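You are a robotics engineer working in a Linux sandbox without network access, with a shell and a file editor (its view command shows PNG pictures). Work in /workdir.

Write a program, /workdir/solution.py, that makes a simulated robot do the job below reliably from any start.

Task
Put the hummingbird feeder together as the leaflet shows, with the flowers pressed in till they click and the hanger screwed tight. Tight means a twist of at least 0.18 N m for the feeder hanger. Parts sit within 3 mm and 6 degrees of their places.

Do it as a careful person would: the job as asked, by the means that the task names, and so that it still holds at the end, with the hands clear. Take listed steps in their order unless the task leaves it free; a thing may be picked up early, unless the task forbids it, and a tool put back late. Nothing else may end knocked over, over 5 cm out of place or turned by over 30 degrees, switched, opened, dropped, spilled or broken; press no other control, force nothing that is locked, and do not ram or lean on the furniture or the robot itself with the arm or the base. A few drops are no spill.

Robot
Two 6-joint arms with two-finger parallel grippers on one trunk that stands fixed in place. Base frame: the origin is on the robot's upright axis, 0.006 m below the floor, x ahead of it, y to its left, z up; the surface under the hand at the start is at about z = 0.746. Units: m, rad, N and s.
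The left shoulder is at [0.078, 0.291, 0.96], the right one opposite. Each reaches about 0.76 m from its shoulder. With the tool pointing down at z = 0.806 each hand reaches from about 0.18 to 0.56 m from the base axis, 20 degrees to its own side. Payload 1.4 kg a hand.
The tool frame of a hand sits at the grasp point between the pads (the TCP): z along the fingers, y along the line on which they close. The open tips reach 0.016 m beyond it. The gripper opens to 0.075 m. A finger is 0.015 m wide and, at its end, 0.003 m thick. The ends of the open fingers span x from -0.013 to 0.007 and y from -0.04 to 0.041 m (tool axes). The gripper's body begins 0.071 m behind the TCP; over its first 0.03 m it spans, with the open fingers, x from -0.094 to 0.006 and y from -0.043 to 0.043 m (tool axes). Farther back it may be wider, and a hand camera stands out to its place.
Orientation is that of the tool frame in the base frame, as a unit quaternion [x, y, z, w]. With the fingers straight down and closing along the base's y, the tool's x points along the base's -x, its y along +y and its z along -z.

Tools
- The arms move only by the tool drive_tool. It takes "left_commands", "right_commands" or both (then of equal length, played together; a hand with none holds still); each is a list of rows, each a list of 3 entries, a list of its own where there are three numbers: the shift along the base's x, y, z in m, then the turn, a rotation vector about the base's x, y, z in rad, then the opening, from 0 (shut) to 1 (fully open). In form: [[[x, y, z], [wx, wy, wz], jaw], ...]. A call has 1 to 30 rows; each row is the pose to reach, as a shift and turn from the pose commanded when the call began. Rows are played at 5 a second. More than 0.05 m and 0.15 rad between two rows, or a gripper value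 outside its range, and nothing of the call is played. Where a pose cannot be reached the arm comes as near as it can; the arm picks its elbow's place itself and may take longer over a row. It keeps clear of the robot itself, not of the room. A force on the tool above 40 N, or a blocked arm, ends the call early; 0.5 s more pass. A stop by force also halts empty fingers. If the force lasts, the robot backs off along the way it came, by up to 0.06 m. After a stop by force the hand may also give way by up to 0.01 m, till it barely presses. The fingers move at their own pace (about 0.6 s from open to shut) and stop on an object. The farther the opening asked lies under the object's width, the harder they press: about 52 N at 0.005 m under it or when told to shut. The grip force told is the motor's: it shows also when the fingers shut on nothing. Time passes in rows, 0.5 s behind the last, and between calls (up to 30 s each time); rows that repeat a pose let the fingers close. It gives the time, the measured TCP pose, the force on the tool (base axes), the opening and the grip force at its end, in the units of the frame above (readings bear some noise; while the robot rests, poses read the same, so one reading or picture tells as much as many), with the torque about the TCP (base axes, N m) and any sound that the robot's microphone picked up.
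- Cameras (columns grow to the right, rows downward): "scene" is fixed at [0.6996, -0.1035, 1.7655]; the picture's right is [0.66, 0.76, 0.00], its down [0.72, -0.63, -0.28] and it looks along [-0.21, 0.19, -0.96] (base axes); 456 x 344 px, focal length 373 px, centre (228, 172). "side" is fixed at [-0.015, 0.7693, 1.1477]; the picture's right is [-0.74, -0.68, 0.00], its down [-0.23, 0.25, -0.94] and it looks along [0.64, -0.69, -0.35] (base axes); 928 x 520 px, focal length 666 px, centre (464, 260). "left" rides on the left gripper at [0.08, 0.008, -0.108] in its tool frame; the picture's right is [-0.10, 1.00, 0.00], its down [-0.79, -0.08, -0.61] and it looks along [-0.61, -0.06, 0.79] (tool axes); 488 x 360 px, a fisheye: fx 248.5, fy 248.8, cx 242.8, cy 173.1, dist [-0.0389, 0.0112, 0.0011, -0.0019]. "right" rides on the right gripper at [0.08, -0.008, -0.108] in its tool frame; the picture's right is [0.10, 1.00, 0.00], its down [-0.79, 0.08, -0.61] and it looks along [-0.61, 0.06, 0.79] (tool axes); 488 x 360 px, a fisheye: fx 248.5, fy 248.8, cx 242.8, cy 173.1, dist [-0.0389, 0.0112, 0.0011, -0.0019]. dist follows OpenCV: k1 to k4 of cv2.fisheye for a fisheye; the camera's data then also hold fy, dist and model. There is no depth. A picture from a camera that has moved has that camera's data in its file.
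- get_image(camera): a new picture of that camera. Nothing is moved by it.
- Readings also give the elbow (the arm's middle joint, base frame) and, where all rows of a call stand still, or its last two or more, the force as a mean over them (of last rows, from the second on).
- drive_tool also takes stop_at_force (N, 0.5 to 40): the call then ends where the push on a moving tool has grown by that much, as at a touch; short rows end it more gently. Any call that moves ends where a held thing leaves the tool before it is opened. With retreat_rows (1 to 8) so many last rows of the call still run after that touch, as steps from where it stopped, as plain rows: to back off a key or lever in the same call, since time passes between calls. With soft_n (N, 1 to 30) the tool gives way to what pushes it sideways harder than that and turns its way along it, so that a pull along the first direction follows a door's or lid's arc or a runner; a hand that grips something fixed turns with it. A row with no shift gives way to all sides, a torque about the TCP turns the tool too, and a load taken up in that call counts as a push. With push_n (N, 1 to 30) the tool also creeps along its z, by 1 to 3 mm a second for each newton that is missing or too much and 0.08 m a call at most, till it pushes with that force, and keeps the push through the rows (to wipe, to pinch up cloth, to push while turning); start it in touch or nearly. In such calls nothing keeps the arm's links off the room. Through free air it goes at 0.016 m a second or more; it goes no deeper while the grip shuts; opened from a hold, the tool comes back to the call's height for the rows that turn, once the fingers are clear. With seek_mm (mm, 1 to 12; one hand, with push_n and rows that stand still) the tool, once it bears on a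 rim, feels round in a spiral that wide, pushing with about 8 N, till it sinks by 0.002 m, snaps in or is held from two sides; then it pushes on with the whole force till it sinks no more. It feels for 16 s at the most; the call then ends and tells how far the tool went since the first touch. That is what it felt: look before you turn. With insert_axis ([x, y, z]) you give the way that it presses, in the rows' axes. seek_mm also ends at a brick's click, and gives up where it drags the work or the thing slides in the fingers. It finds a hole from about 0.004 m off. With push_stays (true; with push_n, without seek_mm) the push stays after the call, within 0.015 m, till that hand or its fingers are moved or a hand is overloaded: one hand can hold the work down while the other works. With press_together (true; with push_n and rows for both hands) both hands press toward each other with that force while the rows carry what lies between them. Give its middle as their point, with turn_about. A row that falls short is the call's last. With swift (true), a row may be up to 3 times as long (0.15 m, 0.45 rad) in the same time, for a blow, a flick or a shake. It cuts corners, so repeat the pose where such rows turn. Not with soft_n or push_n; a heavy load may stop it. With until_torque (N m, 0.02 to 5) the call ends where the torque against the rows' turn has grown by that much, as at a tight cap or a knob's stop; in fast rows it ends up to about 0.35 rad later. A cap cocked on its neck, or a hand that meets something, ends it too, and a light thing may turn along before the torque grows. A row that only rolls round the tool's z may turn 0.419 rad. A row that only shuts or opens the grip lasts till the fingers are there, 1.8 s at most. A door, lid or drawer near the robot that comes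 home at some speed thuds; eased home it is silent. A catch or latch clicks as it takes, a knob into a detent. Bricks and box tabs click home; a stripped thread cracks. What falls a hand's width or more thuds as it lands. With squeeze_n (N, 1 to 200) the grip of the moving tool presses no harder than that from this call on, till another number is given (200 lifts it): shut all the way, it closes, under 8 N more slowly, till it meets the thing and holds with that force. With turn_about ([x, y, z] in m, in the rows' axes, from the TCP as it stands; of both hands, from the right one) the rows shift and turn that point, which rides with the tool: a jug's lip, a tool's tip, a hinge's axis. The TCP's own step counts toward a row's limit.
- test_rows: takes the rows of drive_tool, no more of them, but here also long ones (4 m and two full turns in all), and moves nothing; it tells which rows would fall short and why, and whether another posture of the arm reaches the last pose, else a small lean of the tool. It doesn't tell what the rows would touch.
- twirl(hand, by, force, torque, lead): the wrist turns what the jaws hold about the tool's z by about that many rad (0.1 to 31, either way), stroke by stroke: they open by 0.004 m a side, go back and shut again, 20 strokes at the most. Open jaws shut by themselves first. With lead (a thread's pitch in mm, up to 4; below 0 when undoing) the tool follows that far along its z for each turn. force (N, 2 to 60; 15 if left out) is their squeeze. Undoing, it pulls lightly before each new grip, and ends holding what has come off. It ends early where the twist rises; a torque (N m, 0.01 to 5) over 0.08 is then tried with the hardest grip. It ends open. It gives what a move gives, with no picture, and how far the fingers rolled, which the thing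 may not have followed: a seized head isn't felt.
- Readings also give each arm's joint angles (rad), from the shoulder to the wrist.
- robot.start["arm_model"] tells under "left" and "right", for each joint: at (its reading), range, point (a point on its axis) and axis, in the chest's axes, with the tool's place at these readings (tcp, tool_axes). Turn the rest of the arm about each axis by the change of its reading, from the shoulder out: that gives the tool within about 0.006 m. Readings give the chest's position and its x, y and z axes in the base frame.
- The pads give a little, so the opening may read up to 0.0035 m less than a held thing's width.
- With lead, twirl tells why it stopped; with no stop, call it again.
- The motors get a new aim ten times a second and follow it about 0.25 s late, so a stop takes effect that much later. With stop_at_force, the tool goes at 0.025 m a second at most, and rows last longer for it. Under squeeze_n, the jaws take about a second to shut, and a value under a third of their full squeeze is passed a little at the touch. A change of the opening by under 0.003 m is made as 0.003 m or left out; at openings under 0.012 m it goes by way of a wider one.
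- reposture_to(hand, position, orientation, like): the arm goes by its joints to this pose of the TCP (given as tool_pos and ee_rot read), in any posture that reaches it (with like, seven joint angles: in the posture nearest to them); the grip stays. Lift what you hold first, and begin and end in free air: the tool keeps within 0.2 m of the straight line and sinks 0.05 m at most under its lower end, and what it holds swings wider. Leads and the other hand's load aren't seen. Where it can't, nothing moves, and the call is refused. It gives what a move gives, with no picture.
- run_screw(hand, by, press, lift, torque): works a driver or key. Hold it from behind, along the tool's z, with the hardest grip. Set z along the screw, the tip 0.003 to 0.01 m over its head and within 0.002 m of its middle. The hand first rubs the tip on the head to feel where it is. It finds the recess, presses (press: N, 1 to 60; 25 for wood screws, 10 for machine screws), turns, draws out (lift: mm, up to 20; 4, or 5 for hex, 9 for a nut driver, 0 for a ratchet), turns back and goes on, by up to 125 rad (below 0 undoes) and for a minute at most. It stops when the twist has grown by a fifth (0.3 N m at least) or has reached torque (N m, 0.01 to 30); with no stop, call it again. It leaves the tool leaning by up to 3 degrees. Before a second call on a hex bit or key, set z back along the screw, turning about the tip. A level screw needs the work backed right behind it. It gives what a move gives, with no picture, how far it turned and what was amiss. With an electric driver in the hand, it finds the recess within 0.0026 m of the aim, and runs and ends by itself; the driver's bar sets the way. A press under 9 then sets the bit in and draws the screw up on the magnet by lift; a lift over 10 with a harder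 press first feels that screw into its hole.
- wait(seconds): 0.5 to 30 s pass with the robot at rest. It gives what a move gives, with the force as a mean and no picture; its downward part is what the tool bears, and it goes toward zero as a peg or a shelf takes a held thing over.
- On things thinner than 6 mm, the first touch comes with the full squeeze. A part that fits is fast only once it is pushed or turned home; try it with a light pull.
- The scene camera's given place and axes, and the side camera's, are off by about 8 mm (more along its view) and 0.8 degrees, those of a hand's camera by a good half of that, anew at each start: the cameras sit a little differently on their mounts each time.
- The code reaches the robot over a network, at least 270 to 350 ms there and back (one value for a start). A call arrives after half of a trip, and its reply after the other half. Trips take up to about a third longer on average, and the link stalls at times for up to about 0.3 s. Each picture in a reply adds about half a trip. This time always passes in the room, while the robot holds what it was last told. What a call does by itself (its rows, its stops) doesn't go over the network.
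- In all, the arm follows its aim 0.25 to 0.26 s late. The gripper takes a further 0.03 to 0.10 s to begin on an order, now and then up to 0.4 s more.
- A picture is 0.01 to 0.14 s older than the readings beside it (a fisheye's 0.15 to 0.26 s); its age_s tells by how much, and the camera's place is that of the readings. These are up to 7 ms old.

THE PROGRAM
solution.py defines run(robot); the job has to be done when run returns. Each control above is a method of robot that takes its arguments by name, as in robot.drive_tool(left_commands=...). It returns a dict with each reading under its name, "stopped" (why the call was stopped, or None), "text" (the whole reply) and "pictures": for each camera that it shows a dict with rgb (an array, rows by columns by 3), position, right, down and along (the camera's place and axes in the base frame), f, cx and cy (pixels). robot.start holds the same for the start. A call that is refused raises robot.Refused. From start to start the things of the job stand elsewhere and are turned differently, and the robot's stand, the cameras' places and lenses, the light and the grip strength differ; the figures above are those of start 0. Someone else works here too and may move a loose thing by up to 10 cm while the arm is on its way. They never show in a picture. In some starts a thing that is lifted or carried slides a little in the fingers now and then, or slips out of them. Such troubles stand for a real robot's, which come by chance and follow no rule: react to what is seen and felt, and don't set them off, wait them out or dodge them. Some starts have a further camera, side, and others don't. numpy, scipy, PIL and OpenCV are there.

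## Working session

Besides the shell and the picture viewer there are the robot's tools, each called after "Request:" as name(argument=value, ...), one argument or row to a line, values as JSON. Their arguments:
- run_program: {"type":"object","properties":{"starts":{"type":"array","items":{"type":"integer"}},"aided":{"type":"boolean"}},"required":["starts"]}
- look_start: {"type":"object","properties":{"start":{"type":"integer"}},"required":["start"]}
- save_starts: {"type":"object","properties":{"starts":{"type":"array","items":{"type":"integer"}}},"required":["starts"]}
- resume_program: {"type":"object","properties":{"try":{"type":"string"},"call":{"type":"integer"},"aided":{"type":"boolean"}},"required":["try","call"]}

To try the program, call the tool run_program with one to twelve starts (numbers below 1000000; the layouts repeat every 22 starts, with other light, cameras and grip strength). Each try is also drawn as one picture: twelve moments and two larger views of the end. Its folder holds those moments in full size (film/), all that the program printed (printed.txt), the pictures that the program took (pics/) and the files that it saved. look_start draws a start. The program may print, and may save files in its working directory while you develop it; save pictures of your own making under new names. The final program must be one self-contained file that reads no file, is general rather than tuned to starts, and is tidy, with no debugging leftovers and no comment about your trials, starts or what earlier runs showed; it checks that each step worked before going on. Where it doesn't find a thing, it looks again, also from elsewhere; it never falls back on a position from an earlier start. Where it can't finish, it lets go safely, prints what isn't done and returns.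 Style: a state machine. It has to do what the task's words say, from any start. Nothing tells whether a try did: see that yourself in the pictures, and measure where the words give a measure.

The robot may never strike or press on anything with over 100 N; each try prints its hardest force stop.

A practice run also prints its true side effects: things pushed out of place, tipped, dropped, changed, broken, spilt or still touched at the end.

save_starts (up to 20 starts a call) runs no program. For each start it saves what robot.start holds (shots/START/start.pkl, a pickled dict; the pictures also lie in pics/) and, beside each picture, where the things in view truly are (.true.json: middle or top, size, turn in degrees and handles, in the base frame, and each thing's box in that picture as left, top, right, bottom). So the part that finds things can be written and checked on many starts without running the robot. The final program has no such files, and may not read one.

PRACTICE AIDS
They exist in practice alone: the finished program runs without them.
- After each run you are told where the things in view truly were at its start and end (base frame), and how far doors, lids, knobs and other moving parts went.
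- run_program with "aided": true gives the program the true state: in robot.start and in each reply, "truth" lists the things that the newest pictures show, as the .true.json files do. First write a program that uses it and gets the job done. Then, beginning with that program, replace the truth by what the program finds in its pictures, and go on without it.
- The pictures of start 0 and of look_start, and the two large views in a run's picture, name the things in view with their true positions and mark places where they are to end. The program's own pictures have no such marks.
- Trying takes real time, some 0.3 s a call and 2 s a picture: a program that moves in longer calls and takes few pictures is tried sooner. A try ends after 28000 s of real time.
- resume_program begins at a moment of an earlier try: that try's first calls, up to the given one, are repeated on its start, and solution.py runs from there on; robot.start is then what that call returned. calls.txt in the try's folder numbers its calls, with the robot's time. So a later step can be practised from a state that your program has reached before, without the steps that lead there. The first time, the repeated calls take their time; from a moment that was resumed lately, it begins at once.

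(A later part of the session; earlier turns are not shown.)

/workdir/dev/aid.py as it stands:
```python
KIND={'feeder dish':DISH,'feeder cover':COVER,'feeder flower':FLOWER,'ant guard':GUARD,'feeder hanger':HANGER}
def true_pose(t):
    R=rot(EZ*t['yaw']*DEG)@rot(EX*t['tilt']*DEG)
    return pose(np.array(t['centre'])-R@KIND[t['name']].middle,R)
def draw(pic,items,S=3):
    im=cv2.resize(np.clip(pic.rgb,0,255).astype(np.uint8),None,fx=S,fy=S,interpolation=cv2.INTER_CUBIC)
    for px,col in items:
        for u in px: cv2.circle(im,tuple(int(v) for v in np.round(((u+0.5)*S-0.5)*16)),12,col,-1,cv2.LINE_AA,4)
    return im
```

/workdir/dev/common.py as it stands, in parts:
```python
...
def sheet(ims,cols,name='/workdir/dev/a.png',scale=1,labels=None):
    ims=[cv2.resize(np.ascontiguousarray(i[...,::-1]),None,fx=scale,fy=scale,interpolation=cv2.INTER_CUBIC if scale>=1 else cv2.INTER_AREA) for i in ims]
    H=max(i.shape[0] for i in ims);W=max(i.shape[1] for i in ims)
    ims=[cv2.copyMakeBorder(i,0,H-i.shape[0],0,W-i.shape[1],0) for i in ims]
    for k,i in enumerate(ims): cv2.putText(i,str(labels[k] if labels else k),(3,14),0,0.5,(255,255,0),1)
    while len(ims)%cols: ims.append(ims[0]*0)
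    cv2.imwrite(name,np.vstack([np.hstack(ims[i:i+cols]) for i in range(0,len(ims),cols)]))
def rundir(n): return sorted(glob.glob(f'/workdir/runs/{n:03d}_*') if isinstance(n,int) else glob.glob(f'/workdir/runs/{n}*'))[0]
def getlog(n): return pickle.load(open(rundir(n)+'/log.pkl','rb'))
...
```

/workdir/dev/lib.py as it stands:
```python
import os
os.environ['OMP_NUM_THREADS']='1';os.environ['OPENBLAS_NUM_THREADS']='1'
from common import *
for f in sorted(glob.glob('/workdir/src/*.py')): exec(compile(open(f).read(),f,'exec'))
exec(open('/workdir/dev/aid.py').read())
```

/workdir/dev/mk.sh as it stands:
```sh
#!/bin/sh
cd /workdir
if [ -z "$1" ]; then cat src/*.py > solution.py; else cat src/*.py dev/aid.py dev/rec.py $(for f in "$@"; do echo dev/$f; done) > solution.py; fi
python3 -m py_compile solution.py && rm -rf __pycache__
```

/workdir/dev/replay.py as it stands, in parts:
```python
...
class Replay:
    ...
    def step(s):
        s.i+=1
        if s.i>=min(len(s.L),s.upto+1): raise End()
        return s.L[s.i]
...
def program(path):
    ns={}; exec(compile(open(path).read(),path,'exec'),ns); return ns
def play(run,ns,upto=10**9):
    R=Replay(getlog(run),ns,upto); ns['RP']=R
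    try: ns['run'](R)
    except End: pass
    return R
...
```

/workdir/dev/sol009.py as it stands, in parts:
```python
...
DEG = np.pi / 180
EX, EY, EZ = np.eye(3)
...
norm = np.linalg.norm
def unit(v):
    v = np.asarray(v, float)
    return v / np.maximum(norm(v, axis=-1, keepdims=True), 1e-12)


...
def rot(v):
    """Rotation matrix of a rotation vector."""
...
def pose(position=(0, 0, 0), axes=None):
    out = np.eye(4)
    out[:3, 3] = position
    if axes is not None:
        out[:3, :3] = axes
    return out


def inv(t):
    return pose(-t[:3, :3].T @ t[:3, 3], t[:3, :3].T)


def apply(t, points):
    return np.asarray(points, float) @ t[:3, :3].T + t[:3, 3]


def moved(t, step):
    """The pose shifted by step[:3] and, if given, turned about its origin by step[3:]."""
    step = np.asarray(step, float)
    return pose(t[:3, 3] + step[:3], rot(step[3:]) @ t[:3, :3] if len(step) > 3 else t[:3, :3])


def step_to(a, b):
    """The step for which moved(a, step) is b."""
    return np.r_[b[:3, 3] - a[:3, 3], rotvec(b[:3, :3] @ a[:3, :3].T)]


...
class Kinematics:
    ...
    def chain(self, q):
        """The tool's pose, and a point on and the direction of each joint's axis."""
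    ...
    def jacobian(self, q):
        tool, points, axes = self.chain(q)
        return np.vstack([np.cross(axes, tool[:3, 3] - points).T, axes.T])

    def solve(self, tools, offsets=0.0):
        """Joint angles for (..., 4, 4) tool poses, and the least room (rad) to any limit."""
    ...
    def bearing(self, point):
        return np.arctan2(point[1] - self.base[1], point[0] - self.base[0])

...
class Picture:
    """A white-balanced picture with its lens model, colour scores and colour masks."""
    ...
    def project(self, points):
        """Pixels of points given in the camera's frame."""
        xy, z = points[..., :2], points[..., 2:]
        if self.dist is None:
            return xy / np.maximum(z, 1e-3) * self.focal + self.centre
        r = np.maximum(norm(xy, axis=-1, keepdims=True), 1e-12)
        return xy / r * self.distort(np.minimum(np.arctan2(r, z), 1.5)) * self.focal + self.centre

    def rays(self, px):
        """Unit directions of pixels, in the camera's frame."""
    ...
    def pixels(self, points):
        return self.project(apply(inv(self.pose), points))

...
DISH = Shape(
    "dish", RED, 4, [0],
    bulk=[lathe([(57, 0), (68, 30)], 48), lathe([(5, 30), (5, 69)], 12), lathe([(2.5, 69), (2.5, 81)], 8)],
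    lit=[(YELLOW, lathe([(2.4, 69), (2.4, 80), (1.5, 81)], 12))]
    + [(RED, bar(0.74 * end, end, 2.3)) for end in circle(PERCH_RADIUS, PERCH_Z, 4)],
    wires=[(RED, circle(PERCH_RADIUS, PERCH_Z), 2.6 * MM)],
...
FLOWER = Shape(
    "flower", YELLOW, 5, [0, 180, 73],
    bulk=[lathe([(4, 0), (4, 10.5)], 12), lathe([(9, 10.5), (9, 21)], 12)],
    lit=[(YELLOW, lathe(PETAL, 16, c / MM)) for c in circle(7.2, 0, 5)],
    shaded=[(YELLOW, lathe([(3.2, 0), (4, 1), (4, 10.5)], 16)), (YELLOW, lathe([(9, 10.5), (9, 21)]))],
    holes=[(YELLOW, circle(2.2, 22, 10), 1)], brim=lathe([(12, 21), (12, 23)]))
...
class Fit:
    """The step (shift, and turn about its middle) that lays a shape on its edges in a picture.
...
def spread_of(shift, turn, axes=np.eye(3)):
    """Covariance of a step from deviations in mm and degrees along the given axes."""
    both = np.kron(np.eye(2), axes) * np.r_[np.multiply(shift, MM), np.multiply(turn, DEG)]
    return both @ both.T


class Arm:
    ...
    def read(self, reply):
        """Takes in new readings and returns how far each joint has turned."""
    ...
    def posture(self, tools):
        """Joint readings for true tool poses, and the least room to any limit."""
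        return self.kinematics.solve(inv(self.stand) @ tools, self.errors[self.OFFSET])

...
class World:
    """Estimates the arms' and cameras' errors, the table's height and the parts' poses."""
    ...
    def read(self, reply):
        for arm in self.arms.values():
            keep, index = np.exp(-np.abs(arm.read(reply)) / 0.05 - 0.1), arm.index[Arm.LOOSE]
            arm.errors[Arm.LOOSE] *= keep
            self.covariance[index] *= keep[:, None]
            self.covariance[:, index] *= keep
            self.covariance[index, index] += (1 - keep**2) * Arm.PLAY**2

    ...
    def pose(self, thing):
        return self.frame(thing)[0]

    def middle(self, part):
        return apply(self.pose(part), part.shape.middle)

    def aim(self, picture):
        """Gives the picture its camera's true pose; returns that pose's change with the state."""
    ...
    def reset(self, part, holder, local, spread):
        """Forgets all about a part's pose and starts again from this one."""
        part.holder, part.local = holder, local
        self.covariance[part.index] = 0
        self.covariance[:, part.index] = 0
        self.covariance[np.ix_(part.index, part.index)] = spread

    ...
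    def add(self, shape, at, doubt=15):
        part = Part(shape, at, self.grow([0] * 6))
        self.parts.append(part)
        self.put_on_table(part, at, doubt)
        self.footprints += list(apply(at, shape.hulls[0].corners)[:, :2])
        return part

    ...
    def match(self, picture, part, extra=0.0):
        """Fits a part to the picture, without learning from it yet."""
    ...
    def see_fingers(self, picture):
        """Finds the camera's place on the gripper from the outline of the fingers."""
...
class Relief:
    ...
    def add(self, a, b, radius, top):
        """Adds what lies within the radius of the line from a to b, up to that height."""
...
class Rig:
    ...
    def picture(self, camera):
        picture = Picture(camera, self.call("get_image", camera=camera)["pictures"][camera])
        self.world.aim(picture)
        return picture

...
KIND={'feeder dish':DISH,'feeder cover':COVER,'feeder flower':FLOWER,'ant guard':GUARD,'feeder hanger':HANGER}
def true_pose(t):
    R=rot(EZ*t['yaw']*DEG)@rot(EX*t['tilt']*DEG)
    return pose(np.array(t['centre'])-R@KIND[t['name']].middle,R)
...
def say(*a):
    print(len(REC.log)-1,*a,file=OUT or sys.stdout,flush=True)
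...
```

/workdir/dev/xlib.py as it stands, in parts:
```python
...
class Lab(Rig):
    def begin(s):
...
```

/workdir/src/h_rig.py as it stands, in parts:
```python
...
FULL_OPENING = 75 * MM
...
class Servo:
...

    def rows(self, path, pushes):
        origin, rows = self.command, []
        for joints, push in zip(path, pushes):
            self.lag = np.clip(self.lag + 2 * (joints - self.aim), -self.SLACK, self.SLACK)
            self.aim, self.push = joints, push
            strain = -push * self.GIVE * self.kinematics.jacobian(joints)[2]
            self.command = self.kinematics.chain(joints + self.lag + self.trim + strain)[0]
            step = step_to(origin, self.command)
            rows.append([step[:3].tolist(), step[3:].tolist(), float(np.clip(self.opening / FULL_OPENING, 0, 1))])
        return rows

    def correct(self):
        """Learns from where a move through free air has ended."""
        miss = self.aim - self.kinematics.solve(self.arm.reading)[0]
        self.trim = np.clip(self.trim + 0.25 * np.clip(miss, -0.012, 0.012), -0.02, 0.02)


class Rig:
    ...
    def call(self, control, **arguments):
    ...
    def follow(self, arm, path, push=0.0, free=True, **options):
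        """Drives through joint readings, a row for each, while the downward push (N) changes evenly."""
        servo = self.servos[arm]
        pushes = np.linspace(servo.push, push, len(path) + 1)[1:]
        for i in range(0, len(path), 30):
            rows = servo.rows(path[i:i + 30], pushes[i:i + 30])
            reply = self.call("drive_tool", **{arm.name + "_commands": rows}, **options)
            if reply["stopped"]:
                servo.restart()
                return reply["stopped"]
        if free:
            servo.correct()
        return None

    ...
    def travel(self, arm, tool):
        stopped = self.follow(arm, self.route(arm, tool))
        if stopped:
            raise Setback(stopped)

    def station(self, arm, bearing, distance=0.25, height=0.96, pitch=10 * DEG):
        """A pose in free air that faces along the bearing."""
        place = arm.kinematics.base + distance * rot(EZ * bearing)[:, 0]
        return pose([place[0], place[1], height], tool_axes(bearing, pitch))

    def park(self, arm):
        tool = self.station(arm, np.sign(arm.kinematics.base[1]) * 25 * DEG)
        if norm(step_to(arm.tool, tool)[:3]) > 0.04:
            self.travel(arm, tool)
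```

```bash
cd /workdir/dev; cat > t2.py <<'E'
from replay import *
ns=program('sol009.py'); np.set_printoptions(precision=1,suppress=True,linewidth=200)
see=ns['World'].see; ims=[]
def see2(W,p):
    i=ns['RP'].i
    if i>=52:
        W.aim(p); items=[]
        for t in ns['RP'].L[i][2]['truth']:
            print(i,t['name'],t['centre'])
            if t['name'] in ns['KIND']:
                tr=ns['Trace'](p,ns['KIND'][t['name']],ns['true_pose'](t),lambda q:np.zeros(len(q),bool)); items.append((tr.px,(0,0,255)))
        a=W.arms[p.name]; tr=ns['Trace'](p,ns['gripper_at'](a.width),a.tool,lambda q:np.zeros(len(q),bool)); items.append((tr.px,(0,255,255)))
        ims.append(ns['draw'](p,items)[:700])
        if i>52: return {q:type('F',(),dict(good=True,share=0)) for q in W.parts}
    return see(W,p)
ns['World'].see=see2
play('009_start21',ns,64); sheet(ims,2,scale=.5)
E
python3 t2.py | grep -E '^(5[2-9]|6[0-4]) (feeder fl|ant)' | cut -c1-230
```

```text
52 ant guard [0.637, 0.166, 0.756]
52 feeder flower [0.482, -0.19, 0.759]
52 feeder flower [0.304, 0.077, 0.759]
52 feeder flower [0.657, 0.086, 0.759]
52 feeder flower [0.515, -0.079, 0.759]
52 feeder flower [0.36, -0.209, 0.759]
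54 ant guard [0.637, 0.166, 0.756]
54 feeder flower [0.482, -0.19, 0.759]
54 feeder flower [0.304, 0.077, 0.759]
54 feeder flower [0.657, 0.086, 0.759]
54 feeder flower [0.515, -0.079, 0.759]
54 feeder flower [0.36, -0.209, 0.759]
56 ant guard [0.637, 0.166, 0.756]
56 feeder flower [0.482, -0.19, 0.759]
56 feeder flower [0.304, 0.077, 0.759]
56 feeder flower [0.657, 0.086, 0.759]
56 feeder flower [0.515, -0.079, 0.759]
56 feeder flower [0.36, -0.209, 0.759]
59 ant guard [0.637, 0.166, 0.756]
59 feeder flower [0.482, -0.19, 0.759]
59 feeder flower [0.304, 0.077, 0.759]
59 feeder flower [0.657, 0.086, 0.759]
59 feeder flower [0.515, -0.079, 0.759]
59 feeder flower [0.36, -0.209, 0.759]
62 ant guard [0.637, 0.166, 0.756]
62 feeder flower [0.482, -0.19, 0.759]
62 feeder flower [0.304, 0.077, 0.759]
62 feeder flower [0.656, 0.081, 0.788]
62 feeder flower [0.515, -0.079, 0.759]
62 feeder flower [0.36, -0.209, 0.759]
64 ant guard [0.637, 0.166, 0.756]
64 feeder flower [0.482, -0.19, 0.759]
64 feeder flower [0.304, 0.077, 0.759]
64 feeder flower [0.498, 0.086, 0.822]
64 feeder flower [0.515, -0.079, 0.759]
64 feeder flower [0.36, -0.209, 0.759]
```

View /workdir/dev/a.png

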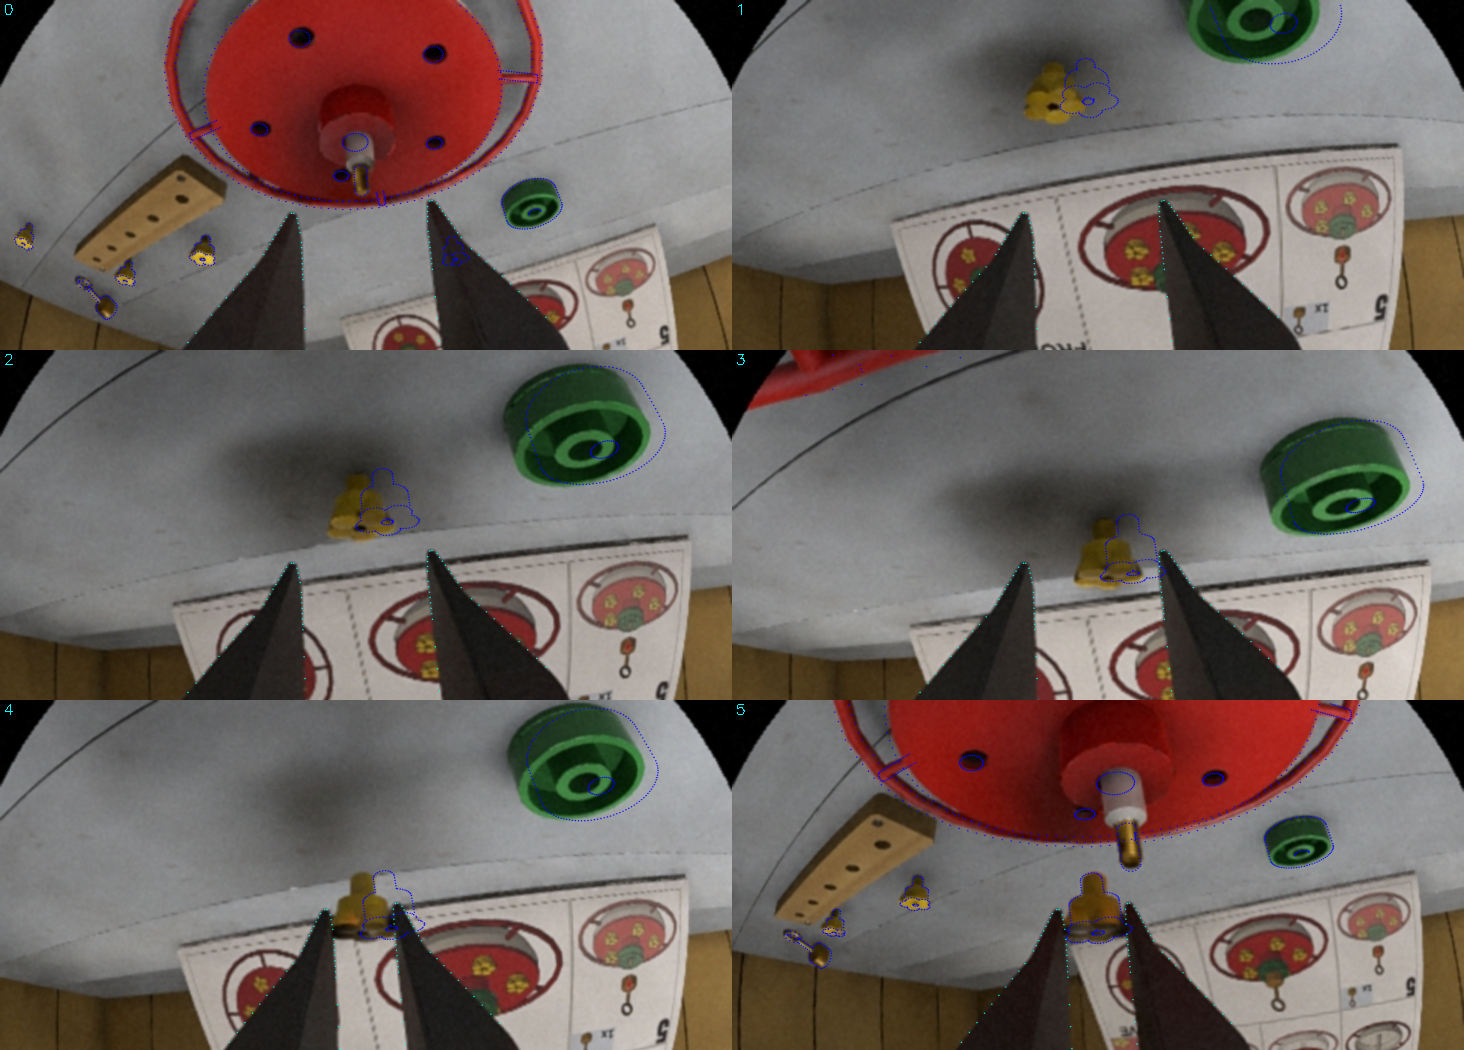

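```bash
cd /workdir/dev; cat > t3.py <<'E'
from lib import *
import sys
np.set_printoptions(precision=3,suppress=True,linewidth=200)
L=getlog('009_start21'); W=World(L[0][2]); a=W.arms['left']
for i,(n,k,r) in enumerate(L[1:70],1):
    if n!='get_image':
        W.read(r)
        if i>=49: print(i,r['t'],a.joints,step_to(a.kinematics.chain(a.joints)[0],a.reading)*1e3,a.force,a.moment,a.backlash)
print(a.kinematics.range.T,a.kinematics.axes)
for run in ('009_start1','009_start14','009_start21','007_start1','007_start16','007_start8'):
    L=getlog(run); W=World(L[0][2]); see={int(l.split()[0]):l.strip() for l in open(rundir(run)+'/o.txt') if '  see' in l}
    for i,(n,k,r) in enumerate(L[1:],1):
        if isinstance(r,str): continue
        if n!='get_image': W.read(r)
        elif k['camera'] in W.arms and W.arms[k['camera']].joints[2]<.8: print(run,k['camera'],W.arms[k['camera']].joints,see.get(i,'')[:90])
E
python3 t3.py | head -70
```

```text
49 84.7 [ 0.412  0.661  1.705  0.4    1.522 -0.136] [ 0.442  0.423 -0.345  0.474 -1.12   0.305] [-0.9 -0.1 -0.8] [-0.05  0.04  0.03] -0.002
50 86.2 [ 0.41   0.663  1.703  0.401  1.522 -0.136] [ 0.021  0.181 -0.473  1.25   2.104 -1.353] [-0.6   0.13 -0.14] [ 0.   -0.02 -0.04] 1.734723475976807e-18
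51 89.3 [ 0.41   0.574  1.625  0.565  1.522 -0.138] [ 0.642  0.282  0.294  0.098 -0.792  0.261] [ 0.  -0.4 -0.4] [-0.01 -0.03 -0.02] 1.734723475976807e-18
53 93.0 [0.354 1.225 0.62  0.639 1.634 0.042] [ 0.54   0.319  0.357 -1.681 -1.09  -0.706] [-0.4  0.6 -0.4] [-0.01 -0.03 -0.01] 0.002
55 96.3 [0.374 1.248 0.702 0.538 1.641 0.058] [ 0.877  0.35   0.766  0.501 -1.371 -0.282] [ 2.2 -1.2  0.5] [0.01 0.03 0.  ] -0.002
57 99.2 [0.379 1.271 0.728 0.496 1.644 0.059] [ 0.697  0.254  0.885 -0.291 -1.247  0.932] [-0.8  0.5  0.2] [-0.02  0.01  0.01] -0.002
58 100.5 [0.377 1.271 0.733 0.489 1.644 0.059] [ 0.566 -0.35   1.003 -2.617 -2.789  0.31 ] [ 0.5  0.1 -0.1] [-0.02  0.02 -0.04] 1.734723475976807e-18
60 103.0 [0.382 1.272 0.726 0.494 1.649 0.061] [ 0.292  0.311 -0.777 -0.109  0.559  0.029] [-1.4  0.8  0.9] [0.01 0.01 0.01] -0.002
61 105.2 [0.38  1.23  0.698 0.565 1.651 0.063] [-0.189 -0.177 -0.548 -0.185 -0.221 -0.382] [-3.3  1.6  0.6] [-0.05  0.   -0.03] 1.734723475976807e-18
63 108.9 [ 0.438  0.557  1.822  0.106  1.513 -0.094] [ 0.06   0.437 -0.653  0.851 -0.818 -2.483] [ 0.7 -1.2 -0.1] [0.02 0.03 0.02] -0.002
65 112.2 [ 0.44   0.607  1.833  0.056  1.51  -0.098] [0.643 0.391 0.012 0.925 1.293 0.916] [ 0.2 -0.2  0.8] [ 0.02  0.01 -0.03] -0.002
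66 113.6 [ 0.438  0.607  1.838  0.051  1.51  -0.098] [-0.005 -0.196 -0.371  0.923  1.294 -1.084] [1.4 0.  0.6] [-0.01  0.04  0.05] 1.734723475976807e-18
67 114.8 [ 0.436  0.609  1.841  0.044  1.511 -0.099] [ 0.37  -0.103  0.329  0.532 -0.864 -0.643] [-0.1  0.   0.4] [ 0.    0.02 -0.01] 0.002
69 118.4 [ 0.435  0.623  1.852  0.016  1.51  -0.099] [ 0.372  0.646 -0.458  1.382 -0.14   0.949] [-0.1 -0.1  3. ] [-0.01  0.03 -0.02] 0.002
[[-2.583 -1.536  0.035 -1.536  0.035 -2.059]
 [ 3.019  2.059  3.054  1.536  3.107  2.059]] [[ 0.  0. -1.]
 [-0.  1.  0.]
 [-0.  1.  0.]
 [-0.  1.  0.]
 [ 0.  0.  1.]
 [-1.  0.  0.]]
009_start1 left [ 0.885  1.168  0.733  1.276  1.616 -1.178] 96   see d:0.83/5/0.3 h:0.56/1/1.0 f:0.81/1/1.0
009_start1 left [ 0.887  1.208  0.787  1.175  1.616 -1.182] 98   see d:0.79/3/0.3 h:0.55/1/1.0 f:0.73/1/0.4
009_start1 left [ 0.88   1.244  0.789  1.147  1.616 -1.183] 104   see d:0.73/1/0.3 h:0.58/1/1.0
009_start1 left [ 0.878  1.197  0.771  1.206  1.618 -1.185] 107   see d:0.80/1/0.3 h:0.47/3/1.0 f:0.76/0/0.6
009_start14 left [ 0.518  1.187  0.709  0.66   1.545 -0.033] 50   see a:0.81/6/1.0 f:0.84/0/1.0 f:0.65/2/1.0
009_start14 left [ 0.52   1.223  0.777  0.569  1.545 -0.031] 52   see a:0.76/5/1.0 f:0.79/0/1.0 f:0.72/0/1.0
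009_start14 left [ 0.517  1.251  0.792  0.524  1.545 -0.031] 55   see a:0.62/2/1.0 f:0.76/3/1.0 f:0.73/1/1.0
009_start14 left [ 0.517  1.222  0.738  0.621  1.548 -0.03 ] 58   see a:0.54/2/1.0 f:0.81/2/1.0 f:0.71/1/1.0
009_start21 left [0.354 1.225 0.62  0.639 1.634 0.042] 54   see a:0.06/3/0.7 f:0.82/17/1.0
009_start21 left [0.374 1.248 0.702 0.538 1.641 0.058] 56   see a:0.51/46/1.0 f:0.65/44/1.0
009_start21 left [0.377 1.271 0.733 0.489 1.644 0.059] 59   see a:0.59/47/1.0 f:0.62/40/1.0
009_start21 left [0.38  1.23  0.698 0.565 1.651 0.063] 62   see a:0.51/43/1.0 f:0.53/12/1.0
009_start21 left [ 0.668  1.168  0.667  0.836  1.506 -0.129] 185   see f:0.14/1/1.0 h:0.60/50/1.0
009_start21 left [ 0.679  1.194  0.747  0.726  1.506 -0.131] 187   see f:0.65/3/1.0 h:0.63/2/1.0
009_start21 left [ 0.681  1.216  0.763  0.691  1.511 -0.122] 190   see f:0.56/5/1.0 h:0.62/3/0.9
009_start21 left [ 0.684  1.183  0.696  0.787  1.517 -0.119] 193   see f:0.61/2/1.0 h:0.72/15/1.0
007_start16 right [ 0.038  1.225  0.642  0.648  1.55  -0.045] 171   see f:0.64/19/1.0 f:0.81/25/0.7
007_start16 right [ 0.038  1.241  0.777  0.513  1.548 -0.045] 173   see f:0.55/6/1.0 f:0.70/0/0.5
007_start16 right [ 0.04   1.276  0.775  0.476  1.546 -0.045] 180   see h:0.73/4/0.3 f:0.46/3/1.0 f:0.64/1/0.4
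007_start16 right [ 0.037  1.251  0.735  0.552  1.539 -0.044] 183   see f:0.44/3/1.0 f:0.64/38/0.7
```

```bash
cd /workdir/dev; cat > resid.py <<'E'
"""Residual of the arm model against the truth, picture by picture."""
from lib import *
import sys
np.set_printoptions(precision=2,suppress=True,linewidth=200)
out=[]
for run in sys.argv[1:]:
    L=getlog(run); W=World(L[0][2]); parts={}
    for i,(n,k,r) in enumerate(L[1:215],1):
        if isinstance(r,str): continue
        if n!='get_image': W.read(r); rows=len(k.get('left_commands',k.get('right_commands',[]))); continue
        c=k['camera']
        if c not in W.arms: continue
        a=W.arms[c]; p=Picture(c,r['pictures'][c]); a.reading=p.given@inv(a.given_mount)
        T=[t for t in r['truth'] if t['name'] in KIND]
        while len(W.parts)<9: W.add(FLOWER,pose((0,0,.74)))
        for q,t in zip(W.parts,T+[None]*9):
            q.shape=KIND[t['name']] if t else FLOWER; q.spin_known=True
            W.reset(q,None,true_pose(t) if t else pose((-1,0,0)),spread_of([.4]*3,[.5]*3))
        if i<19: W.see_fingers(p)
        W.aim(p); res=[]; side=rot(EZ*-a.joints[0])
        for q,t in zip(W.parts,T):
            if t['tilt'] not in(0,1,180,102) or norm(W.middle(q)-p.pose[:3,3])>.3: continue
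            f=W.match(p,q,spread_of([6,6,.1],[0]*3))
            if f.support>.5 and f.share>.4: res.append(f.step[:3]@side*1e3)
        if res and i>24: out.append((run,i,c,a.joints.copy(),np.median(res,0),len(res),rows))
        if i<=24 or (res and norm(np.median(res,0))<2.5): W.see(p)
pickle.dump(out,open(f'resid_{sys.argv[1]}.pkl','wb'))
for o in out:
    if norm(o[4])>2.5 or o[3][2]<.9: print(*o)
print(np.std([o[4] for o in out],0))
E
(python3 resid.py 009_start21 009_start14 > o1.txt &  python3 resid.py 007_start16 009_start1 > o2.txt; wait); cat o1.txt o2.txt
```

```text
009_start21 27 left [-0.19  1.05  0.88  0.84  1.61  0.03] [1.88 0.92 2.74] 1 13
009_start21 54 left [0.35 1.23 0.62 0.64 1.63 0.04] [ -0.14 -13.57   2.74] 2 10
009_start21 56 left [0.37 1.25 0.7  0.54 1.64 0.06] [ 0.84 -9.46  1.51] 2 8
009_start21 59 left [0.38 1.27 0.73 0.49 1.64 0.06] [ 0.88 -8.85  1.48] 2 2
009_start21 62 left [0.38 1.23 0.7  0.56 1.65 0.06] [-0.07 -9.74  2.78] 1 7
009_start21 168 right [ 0.33  0.46  2.08 -0.02  1.8   0.31] [2.84 1.04 0.09] 3 7
009_start21 170 right [0.79 1.05 0.88 0.54 1.58 0.06] [ 0.2  -0.53 -0.16] 6 13
009_start21 172 right [0.79 1.09 0.89 0.5  1.59 0.05] [ 0.74 -0.46 -0.26] 7 8
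009_start21 182 right [0.79 1.04 0.85 0.57 1.6  0.05] [-0.23  0.52  0.35] 5 11
009_start21 185 left [ 0.67  1.17  0.67  0.84  1.51 -0.13] [ 1.41 -7.02  0.6 ] 1 24
009_start21 187 left [ 0.68  1.19  0.75  0.73  1.51 -0.13] [ 1.12 -1.75  0.43] 1 8
009_start21 190 left [ 0.68  1.22  0.76  0.69  1.51 -0.12] [ 1.75  0.39 -0.45] 1 2
009_start21 193 left [ 0.68  1.18  0.7   0.79  1.52 -0.12] [ 2.5  -2.05  0.43] 1 7
009_start14 50 left [ 0.52  1.19  0.71  0.66  1.54 -0.03] [ 0.23  1.24 -1.19] 2 12
009_start14 52 left [ 0.52  1.22  0.78  0.57  1.54 -0.03] [ 0.15 -0.17 -0.92] 2 8
009_start14 55 left [ 0.52  1.25  0.79  0.52  1.54 -0.03] [ 0.71 -0.08 -0.52] 3 2
009_start14 58 left [ 0.52  1.22  0.74  0.62  1.55 -0.03] [ 1.85 -1.36  0.01] 2 7
009_start14 80 right [ 0.84  0.49  2.38 -0.52  1.9   0.31] [-0.99  3.3  -0.21] 5 7
009_start14 82 right [0.49 1.15 1.11 1.26 1.02 0.92] [-2.24  1.55  2.24] 5 22
009_start14 84 right [0.49 1.19 1.12 1.23 1.01 0.91] [-1.23  1.07  2.06] 4 4
[0.89 2.42 0.73]
007_start16 133 right [ 0.95  0.9   1.38  0.37  1.53 -0.06] [ 1.53 -3.31 -2.37] 2 6
007_start16 171 right [ 0.04  1.23  0.64  0.65  1.55 -0.04] [0.53 5.24 1.52] 2 19
007_start16 173 right [ 0.04  1.24  0.78  0.51  1.55 -0.04] [1.05 2.65 0.76] 2 4
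007_start16 180 right [ 0.04  1.28  0.78  0.48  1.55 -0.04] [ 2.49 -0.15  1.13] 1 1
007_start16 183 right [ 0.04  1.25  0.73  0.55  1.54 -0.04] [3.28 9.98 2.61] 1 3
007_start16 185 right [ 0.98  0.76  1.5   0.26  1.52 -0.06] [-1.92  3.8   0.02] 1 20
009_start1 64 right [ 0.74  1.01  0.82  0.86  1.54 -0.05] [-0.51 -0.03  0.52] 4 17
009_start1 66 right [ 0.74  1.01  0.89  0.78  1.54 -0.05] [-0.12  0.16 -0.1 ] 5 7
009_start1 72 right [ 0.74  0.99  0.86  0.83  1.54 -0.04] [-0.79 -0.13  0.24] 4 11
009_start1 76 right [ 0.47  0.55  2.4  -0.68  1.35 -0.2 ] [2.55 3.63 0.17] 2 8
009_start1 85 right [ 0.47  0.51  2.38 -0.61  1.34 -0.2 ] [2.1  8.92 0.89] 2 8
009_start1 96 left [ 0.89  1.17  0.73  1.28  1.62 -1.18] [1.87 1.03 0.04] 2 23
009_start1 98 left [ 0.89  1.21  0.79  1.18  1.62 -1.18] [ 0.65  0.5  -0.37] 2 8
009_start1 104 left [ 0.88  1.24  0.79  1.15  1.62 -1.18] [ 0.43 -0.6  -0.65] 1 2
009_start1 107 left [ 0.88  1.2   0.77  1.21  1.62 -1.19] [ 0.88  0.17 -0.41] 2 7
[0.85 1.75 0.54]
```

```bash
cd /workdir/dev; cat > t4.py <<'E'
from replay import *
from scipy.optimize import least_squares
ns=program('sol009.py'); np.set_printoptions(precision=1,suppress=True,linewidth=200)
globals().update({k:ns[k] for k in 'moved unit norm apply inv rot EZ Trace KIND true_pose Fit spread_of step_to'.split()})
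see=ns['World'].see; P={}
def see2(W,p):
    i=ns['RP'].i
    r={q:type('F',(),dict(good=True,share=0)) for q in W.parts} if 52<i<64 else see(W,p)
    W.aim(p)
    if p.name=='left' and i>=40: P[i]=p; p.truth=ns['RP'].L[i][2]['truth']; p.q=W.arms['left'].joints; p.tool=W.arms['left'].tool; p.K=W.arms['left'].kinematics
    return r
ns['World'].see=see2; ns['say']=lambda *a:0
play('009_start21',ns,64)
S=cv2.SIFT_create(contrastThreshold=.02)
for p in P.values():
    k,p.d=S.detectAndCompute(cv2.resize(np.clip(p.rgb.mean(-1),0,255).astype(np.uint8),None,fx=2,fy=2,interpolation=cv2.INTER_CUBIC),None)
    p.px=(np.array([q.pt for q in k])+.5)/2-.5; p.r=p.rays(p.px)
bad=[54,56,59,62]; M=[]
for i in P:
    for j in P:
        if i<j and (i in bad or j in bad):
            m=np.array([(a.queryIdx,a.trainIdx) for a,b in cv2.BFMatcher().knnMatch(P[i].d,P[j].d,2) if a.distance<.7*b.distance])
            m=m[norm(P[i].px[m[:,0]]-P[j].px[m[:,1]],axis=1)>4]; M.append((i,j,P[i].r[m[:,0]],P[j].r[m[:,1]])); 
print([(i,j,len(a)) for i,j,a,b in M])
O=[]
for i in bad:
    for t in P[i].truth:
        if t['name'] in KIND and t['centre'][0]>.6:
            sh=KIND[t['name']]; f=Fit(P[i],sh,true_pose(t),spread_of([6,6,2],[.1]*3),lambda q:np.zeros(len(q),bool))
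            if f.support>.45: O.append((i,np.array(t['centre']),P[i].pixels(apply(f.pose,sh.middle))))
def res(x):
    T={i:moved(P[i].pose,x[6*bad.index(i):][:6]) if i in bad else P[i].pose for i in P}; r=[]
    for i,j,a,b in M:
        a=a@T[i][:3,:3].T; b=b@T[j][:3,:3].T; r.append(250*(unit(np.cross(T[i][:3,3]-T[j][:3,3],a))*b).sum(1))
    for i,c,u in O: r+=[P[i].project(apply(inv(T[i]),c))-u]*8
    return np.concatenate(r+[x/.05])
x=np.zeros(24)
for fs in (10,3,1): x=least_squares(res,x,loss='cauchy',f_scale=fs).x
print(np.median(abs(res(x))))
for i,e in zip(bad,x.reshape(4,6)):
    p=P[i]; R=rot(EZ*-p.q[0]); d=step_to(p.tool,moved(p.pose,e)@inv(p.pose)@p.tool); print(i,e[:3]@R*1e3,e[3:]@R*1e3,'joints',np.linalg.solve(p.K.jacobian(p.q),d)*1e3)
E
python3 t4.py
```

```text
[(40, 54, 85), (40, 56, 79), (40, 59, 54), (40, 62, 105), (46, 54, 98), (46, 56, 79), (46, 59, 69), (46, 62, 115), (52, 54, 93), (52, 56, 80), (52, 59, 81), (52, 62, 105), (54, 56, 172), (54, 59, 133), (54, 62, 180), (54, 64, 76), (56, 59, 170), (56, 62, 198), (56, 64, 74), (59, 62, 123), (59, 64, 64), (62, 64, 86)]
1.1123376570011112
54 [  8.3   5.7 -10.9] [ 21.1 -12.5  52.5] joints [-10.2  65.5 -87.2  10.6  42.5  20.7]
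56 [ -0.6 -19.7  28.1] [-24.  104.8  79.3] joints [  22.4  124.3 -359.9  347.2   42.8   95.6]
59 [ -5.9 -10.5  15.6] [-9.2 66.7 47.2] joints [  12.2   28.  -118.   160.6   28.5   53. ]
62 [ 0.2 -8.4 18.9] [-12.5  72.9  51.9] joints [   7.3   98.7 -270.8  249.3   25.8   54.9]
```

```bash
cd /workdir && python3 - <<'E'
p='src/h_rig.py'; s=open(p).read()
old=s[s.index("    def rows(self, path, pushes):"):s.index("    def correct(self):")]
new='''    def commands(self, path, push):
        """The poses to command for a path, none farther from the last than a row can go."""
        commands = [self.command]
        for joints, self.push in zip(path, np.linspace(self.push, push, len(path) + 1)[1:]):
            self.lag = np.clip(self.lag + 2 * (joints - self.aim), -self.SLACK, self.SLACK)
            self.aim, last = joints, commands[-1]
            strain = -self.push * self.GIVE * self.kinematics.jacobian(joints)[2]
            step = step_to(last, self.kinematics.chain(joints + self.lag + self.trim + strain)[0])
            count = int(max(norm(step[:3]) / 0.048, norm(step[3:]) / 0.145)) + 1
            commands += [moved(last, step * (i + 1) / count) for i in range(count)]
        return commands[1:]

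    def rows(self, commands):
        steps, self.command = [step_to(self.command, command) for command in commands], commands[-1]
        jaw = float(np.clip(self.opening / FULL_OPENING, 0, 1))
        return [[step[:3].tolist(), step[3:].tolist(), jaw] for step in steps]

'''
s=s.replace(old,new)
s=s.replace('''        pushes = np.linspace(servo.push, push, len(path) + 1)[1:]
        for i in range(0, len(path), 30):
            rows = servo.rows(path[i:i + 30], pushes[i:i + 30])
''','''        commands = servo.commands(path, push)
        for i in range(0, len(commands), 30):
            rows = servo.rows(commands[i:i + 30])
''')
open(p,'w').write(s)
E
cat > dev/x4.py <<'E'
@recorded
def run(robot):
    s=Lab(robot); s.begin(); W=s.world; L,R=s.L,s.R; dish=s.P[DISH][0]
    def go(a,q):
        q0=s.servos[a].aim; n=int(abs(q-q0).max()/.08)+2
        s.follow(a,list(np.linspace(q0,q,n)[1:])+[q]*2)
    if abs(robot.start['left_tool_pos'][0]-0.2937)<1e-5:
        q=np.array([0.354,1.225,0.62,0.639,1.634,0.042]); s.travel(L,s.station(L,-.35,.45,.93,.5)); go(L,q)
        for k in range(2): s.picture('left'); s.call('wait',seconds=2)
        s.picture('scene')
        if 'side' in W.stands: s.picture('side')
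        for j in range(6):
            for d in (-.15,.15):
                if j in(1,2,3) and d>0: continue
                go(L,q+d*np.eye(6)[j]); s.picture('left'); go(L,q); s.picture('left')
        s.park(L)
    for a in (L,R):
        b=a.kinematics.bearing(W.middle(dish))
        for pitch,h in ((-10,.12),(15,.2),(40,.1)):
            rs=np.arange(.2,.7,.002); Q,room=a.posture(np.array([s.station(a,b,r,W.table+h+(.04 if pitch==40 else 0),pitch*DEG) for r in rs])); Q=Q[room>0]
            for j3 in (2.6,2.4,2.2,1.6,1.,.8,.7,.6,.5):
                q=Q[abs(Q[:,2]-j3).argmin()]
                if abs(q[2]-j3)<.06: go(a,q); s.picture(a.name); say(a.name,q)
            s.picture('scene'); s.travel(a,s.station(a,b,.3,1.0))
        s.park(a)
E
cd dev; sh mk.sh xlib.py x4.py; python3 fake.py 21 q | tail -30
```

```text
94 left [ 0.42  0.97  0.51  1.4   1.56 -0.  ]
98 left [ 0.42 -0.36  2.6   0.2   1.56  0.  ]
100 left [ 0.42 -0.08  2.4   0.13  1.56  0.  ]
102 left [0.42 0.11 2.2  0.13 1.56 0.  ]
104 left [0.42 0.55 1.6  0.29 1.56 0.  ]
106 left [0.42 0.91 0.99 0.54 1.56 0.  ]
108 left [0.42 1.01 0.81 0.63 1.56 0.  ]
110 left [0.42 1.07 0.69 0.68 1.56 0.  ]
112 left [0.42 1.13 0.58 0.73 1.56 0.  ]
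114 left [0.42 1.18 0.48 0.78 1.56 0.  ]
119 right [ 0.79  0.56  1.6   1.16  1.56 -0.01]
121 right [ 0.79  0.91  1.01  1.4   1.56 -0.01]
123 right [ 0.79  1.02  0.8   1.5   1.56 -0.01]
125 right [ 0.79  1.06  0.72  1.54  1.56 -0.01]
129 right [ 0.78 -0.32  2.2   1.    1.55 -0.01]
131 right [ 0.79  0.29  1.6   0.99  1.55 -0.  ]
133 right [ 0.79  0.7   0.99  1.19  1.55 -0.  ]
135 right [ 0.79  0.81  0.81  1.26  1.55 -0.  ]
137 right [ 0.79  0.87  0.7   1.31  1.55 -0.  ]
139 right [ 0.79  0.92  0.6   1.36  1.55 -0.  ]
141 right [ 0.79  0.96  0.52  1.4   1.55 -0.  ]
145 right [ 0.79 -0.36  2.6   0.21  1.55  0.  ]
147 right [ 0.79 -0.09  2.4   0.13  1.55  0.  ]
149 right [0.79 0.11 2.2  0.13 1.56 0.01]
151 right [0.79 0.55 1.6  0.29 1.56 0.01]
153 right [0.79 0.91 0.99 0.54 1.56 0.01]
155 right [0.79 1.02 0.79 0.64 1.56 0.01]
157 right [0.79 1.06 0.7  0.68 1.56 0.01]
159 right [0.79 1.12 0.59 0.73 1.56 0.01]
161 right [0.79 1.17 0.49 0.78 1.56 0.01]
```

Request:
run_program(
  starts=[21,16,1],
  aided=true,
)

```text
start 21: the program ran to its end; ended at 252 s after 164 calls; force stops 0; side effects: none; picture: runs/010_start21/film.png
truly, at the start (base frame, m): feeder dish middle [0.468, 0.117, 0.788], turned -115.0 degrees; feeder cover middle [0.599, 0.413, 0.763], turned 0.0 degrees; ant guard middle [0.637, 0.166, 0.756], turned 71.0 degrees; feeder flower middle [0.482, -0.19, 0.759], turned -94.0 degrees; feeder flower middle [0.304, 0.077, 0.759], turned -52.0 degrees; feeder flower middle [0.657, 0.086, 0.759], turned -156.0 degrees; feeder flower middle [0.515, -0.079, 0.759], turned -4.0 degrees; feeder flower middle [0.36, -0.209, 0.759], turned -129.0 degrees; feeder hanger middle [0.476, -0.312, 0.757], turned -120.0 degrees
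truly, at the end (base frame, m): feeder dish middle [0.506, 0.165, 0.788], turned -115.0 degrees; feeder cover middle [0.599, 0.413, 0.763], turned 0.0 degrees; ant guard middle [0.637, 0.166, 0.756], turned 71.0 degrees; feeder flower middle [0.482, -0.19, 0.759], turned -94.0 degrees; feeder flower middle [0.304, 0.077, 0.759], turned -52.0 degrees; feeder flower middle [0.657, 0.086, 0.759], turned -156.0 degrees; feeder flower middle [0.515, -0.079, 0.759], turned -4.0 degrees; feeder flower middle [0.36, -0.209, 0.759], turned -129.0 degrees; feeder hanger middle [0.476, -0.312, 0.757], turned -120.0 degrees

start 16: the program ran to its end; ended at 190 s after 119 calls; force stops 0; side effects: none; picture: runs/010_start16/film.png
truly, at the start (base frame, m): feeder dish middle [0.487, 0.082, 0.775], turned 23.0 degrees; feeder cover middle [0.515, 0.315, 0.75], turned 15.0 degrees; ant guard middle [0.581, -0.082, 0.743], turned 104.0 degrees; feeder flower middle [0.377, -0.167, 0.746], turned 53.0 degrees; feeder flower middle [0.459, -0.239, 0.743], turned -67.0 degrees; feeder flower middle [0.313, -0.227, 0.746], turned 6.0 degrees; feeder flower middle [0.68, -0.274, 0.746], turned 143.0 degrees; feeder flower middle [0.649, -0.06, 0.746], turned -1.0 degrees; feeder hanger middle [0.566, -0.24, 0.744], turned 31.0 degrees
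truly, at the end (base frame, m): feeder dish middle [0.487, 0.082, 0.775], turned 23.0 degrees; feeder cover middle [0.515, 0.315, 0.75], turned 15.0 degrees; ant guard middle [0.581, -0.082, 0.743], turned 104.0 degrees; feeder flower middle [0.377, -0.167, 0.746], turned 53.0 degrees; feeder flower middle [0.459, -0.239, 0.743], turned -67.0 degrees; feeder flower middle [0.313, -0.227, 0.746], turned 6.0 degrees; feeder flower middle [0.68, -0.274, 0.746], turned 143.0 degrees; feeder flower middle [0.649, -0.06, 0.746], turned -1.0 degrees; feeder hanger middle [0.566, -0.24, 0.744], turned 31.0 degrees

start 1: the program ran to its end; ended at 187 s after 125 calls; force stops 0; side effects: none; picture: runs/010_start1/film.png
truly, at the start (base frame, m): feeder dish middle [0.477, 0.077, 0.772], turned -88.0 degrees; feeder cover middle [0.49, 0.303, 0.747], turned -60.0 degrees; ant guard middle [0.425, -0.314, 0.74], turned -163.0 degrees; feeder flower middle [0.697, -0.206, 0.743], turned -32.0 degrees; feeder flower middle [0.57, -0.054, 0.743], turned -128.0 degrees; feeder flower middle [0.645, -0.03, 0.743], turned 26.0 degrees; feeder flower middle [0.65, -0.097, 0.743], turned 143.0 degrees; feeder flower middle [0.384, -0.239, 0.743], turned -129.0 degrees; feeder hanger middle [0.405, -0.104, 0.741], turned -45.0 degrees
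truly, at the end (base frame, m): feeder dish middle [0.477, 0.077, 0.772], turned -88.0 degrees; feeder cover middle [0.49, 0.303, 0.747], turned -60.0 degrees; ant guard middle [0.425, -0.314, 0.74], turned -163.0 degrees; feeder flower middle [0.697, -0.206, 0.743], turned -32.0 degrees; feeder flower middle [0.57, -0.054, 0.743], turned -128.0 degrees; feeder flower middle [0.645, -0.03, 0.743], turned 26.0 degrees; feeder flower middle [0.65, -0.097, 0.743], turned 143.0 degrees; feeder flower middle [0.384, -0.239, 0.743], turned -129.0 degrees; feeder hanger middle [0.405, -0.104, 0.741], turned -45.0 degrees
```

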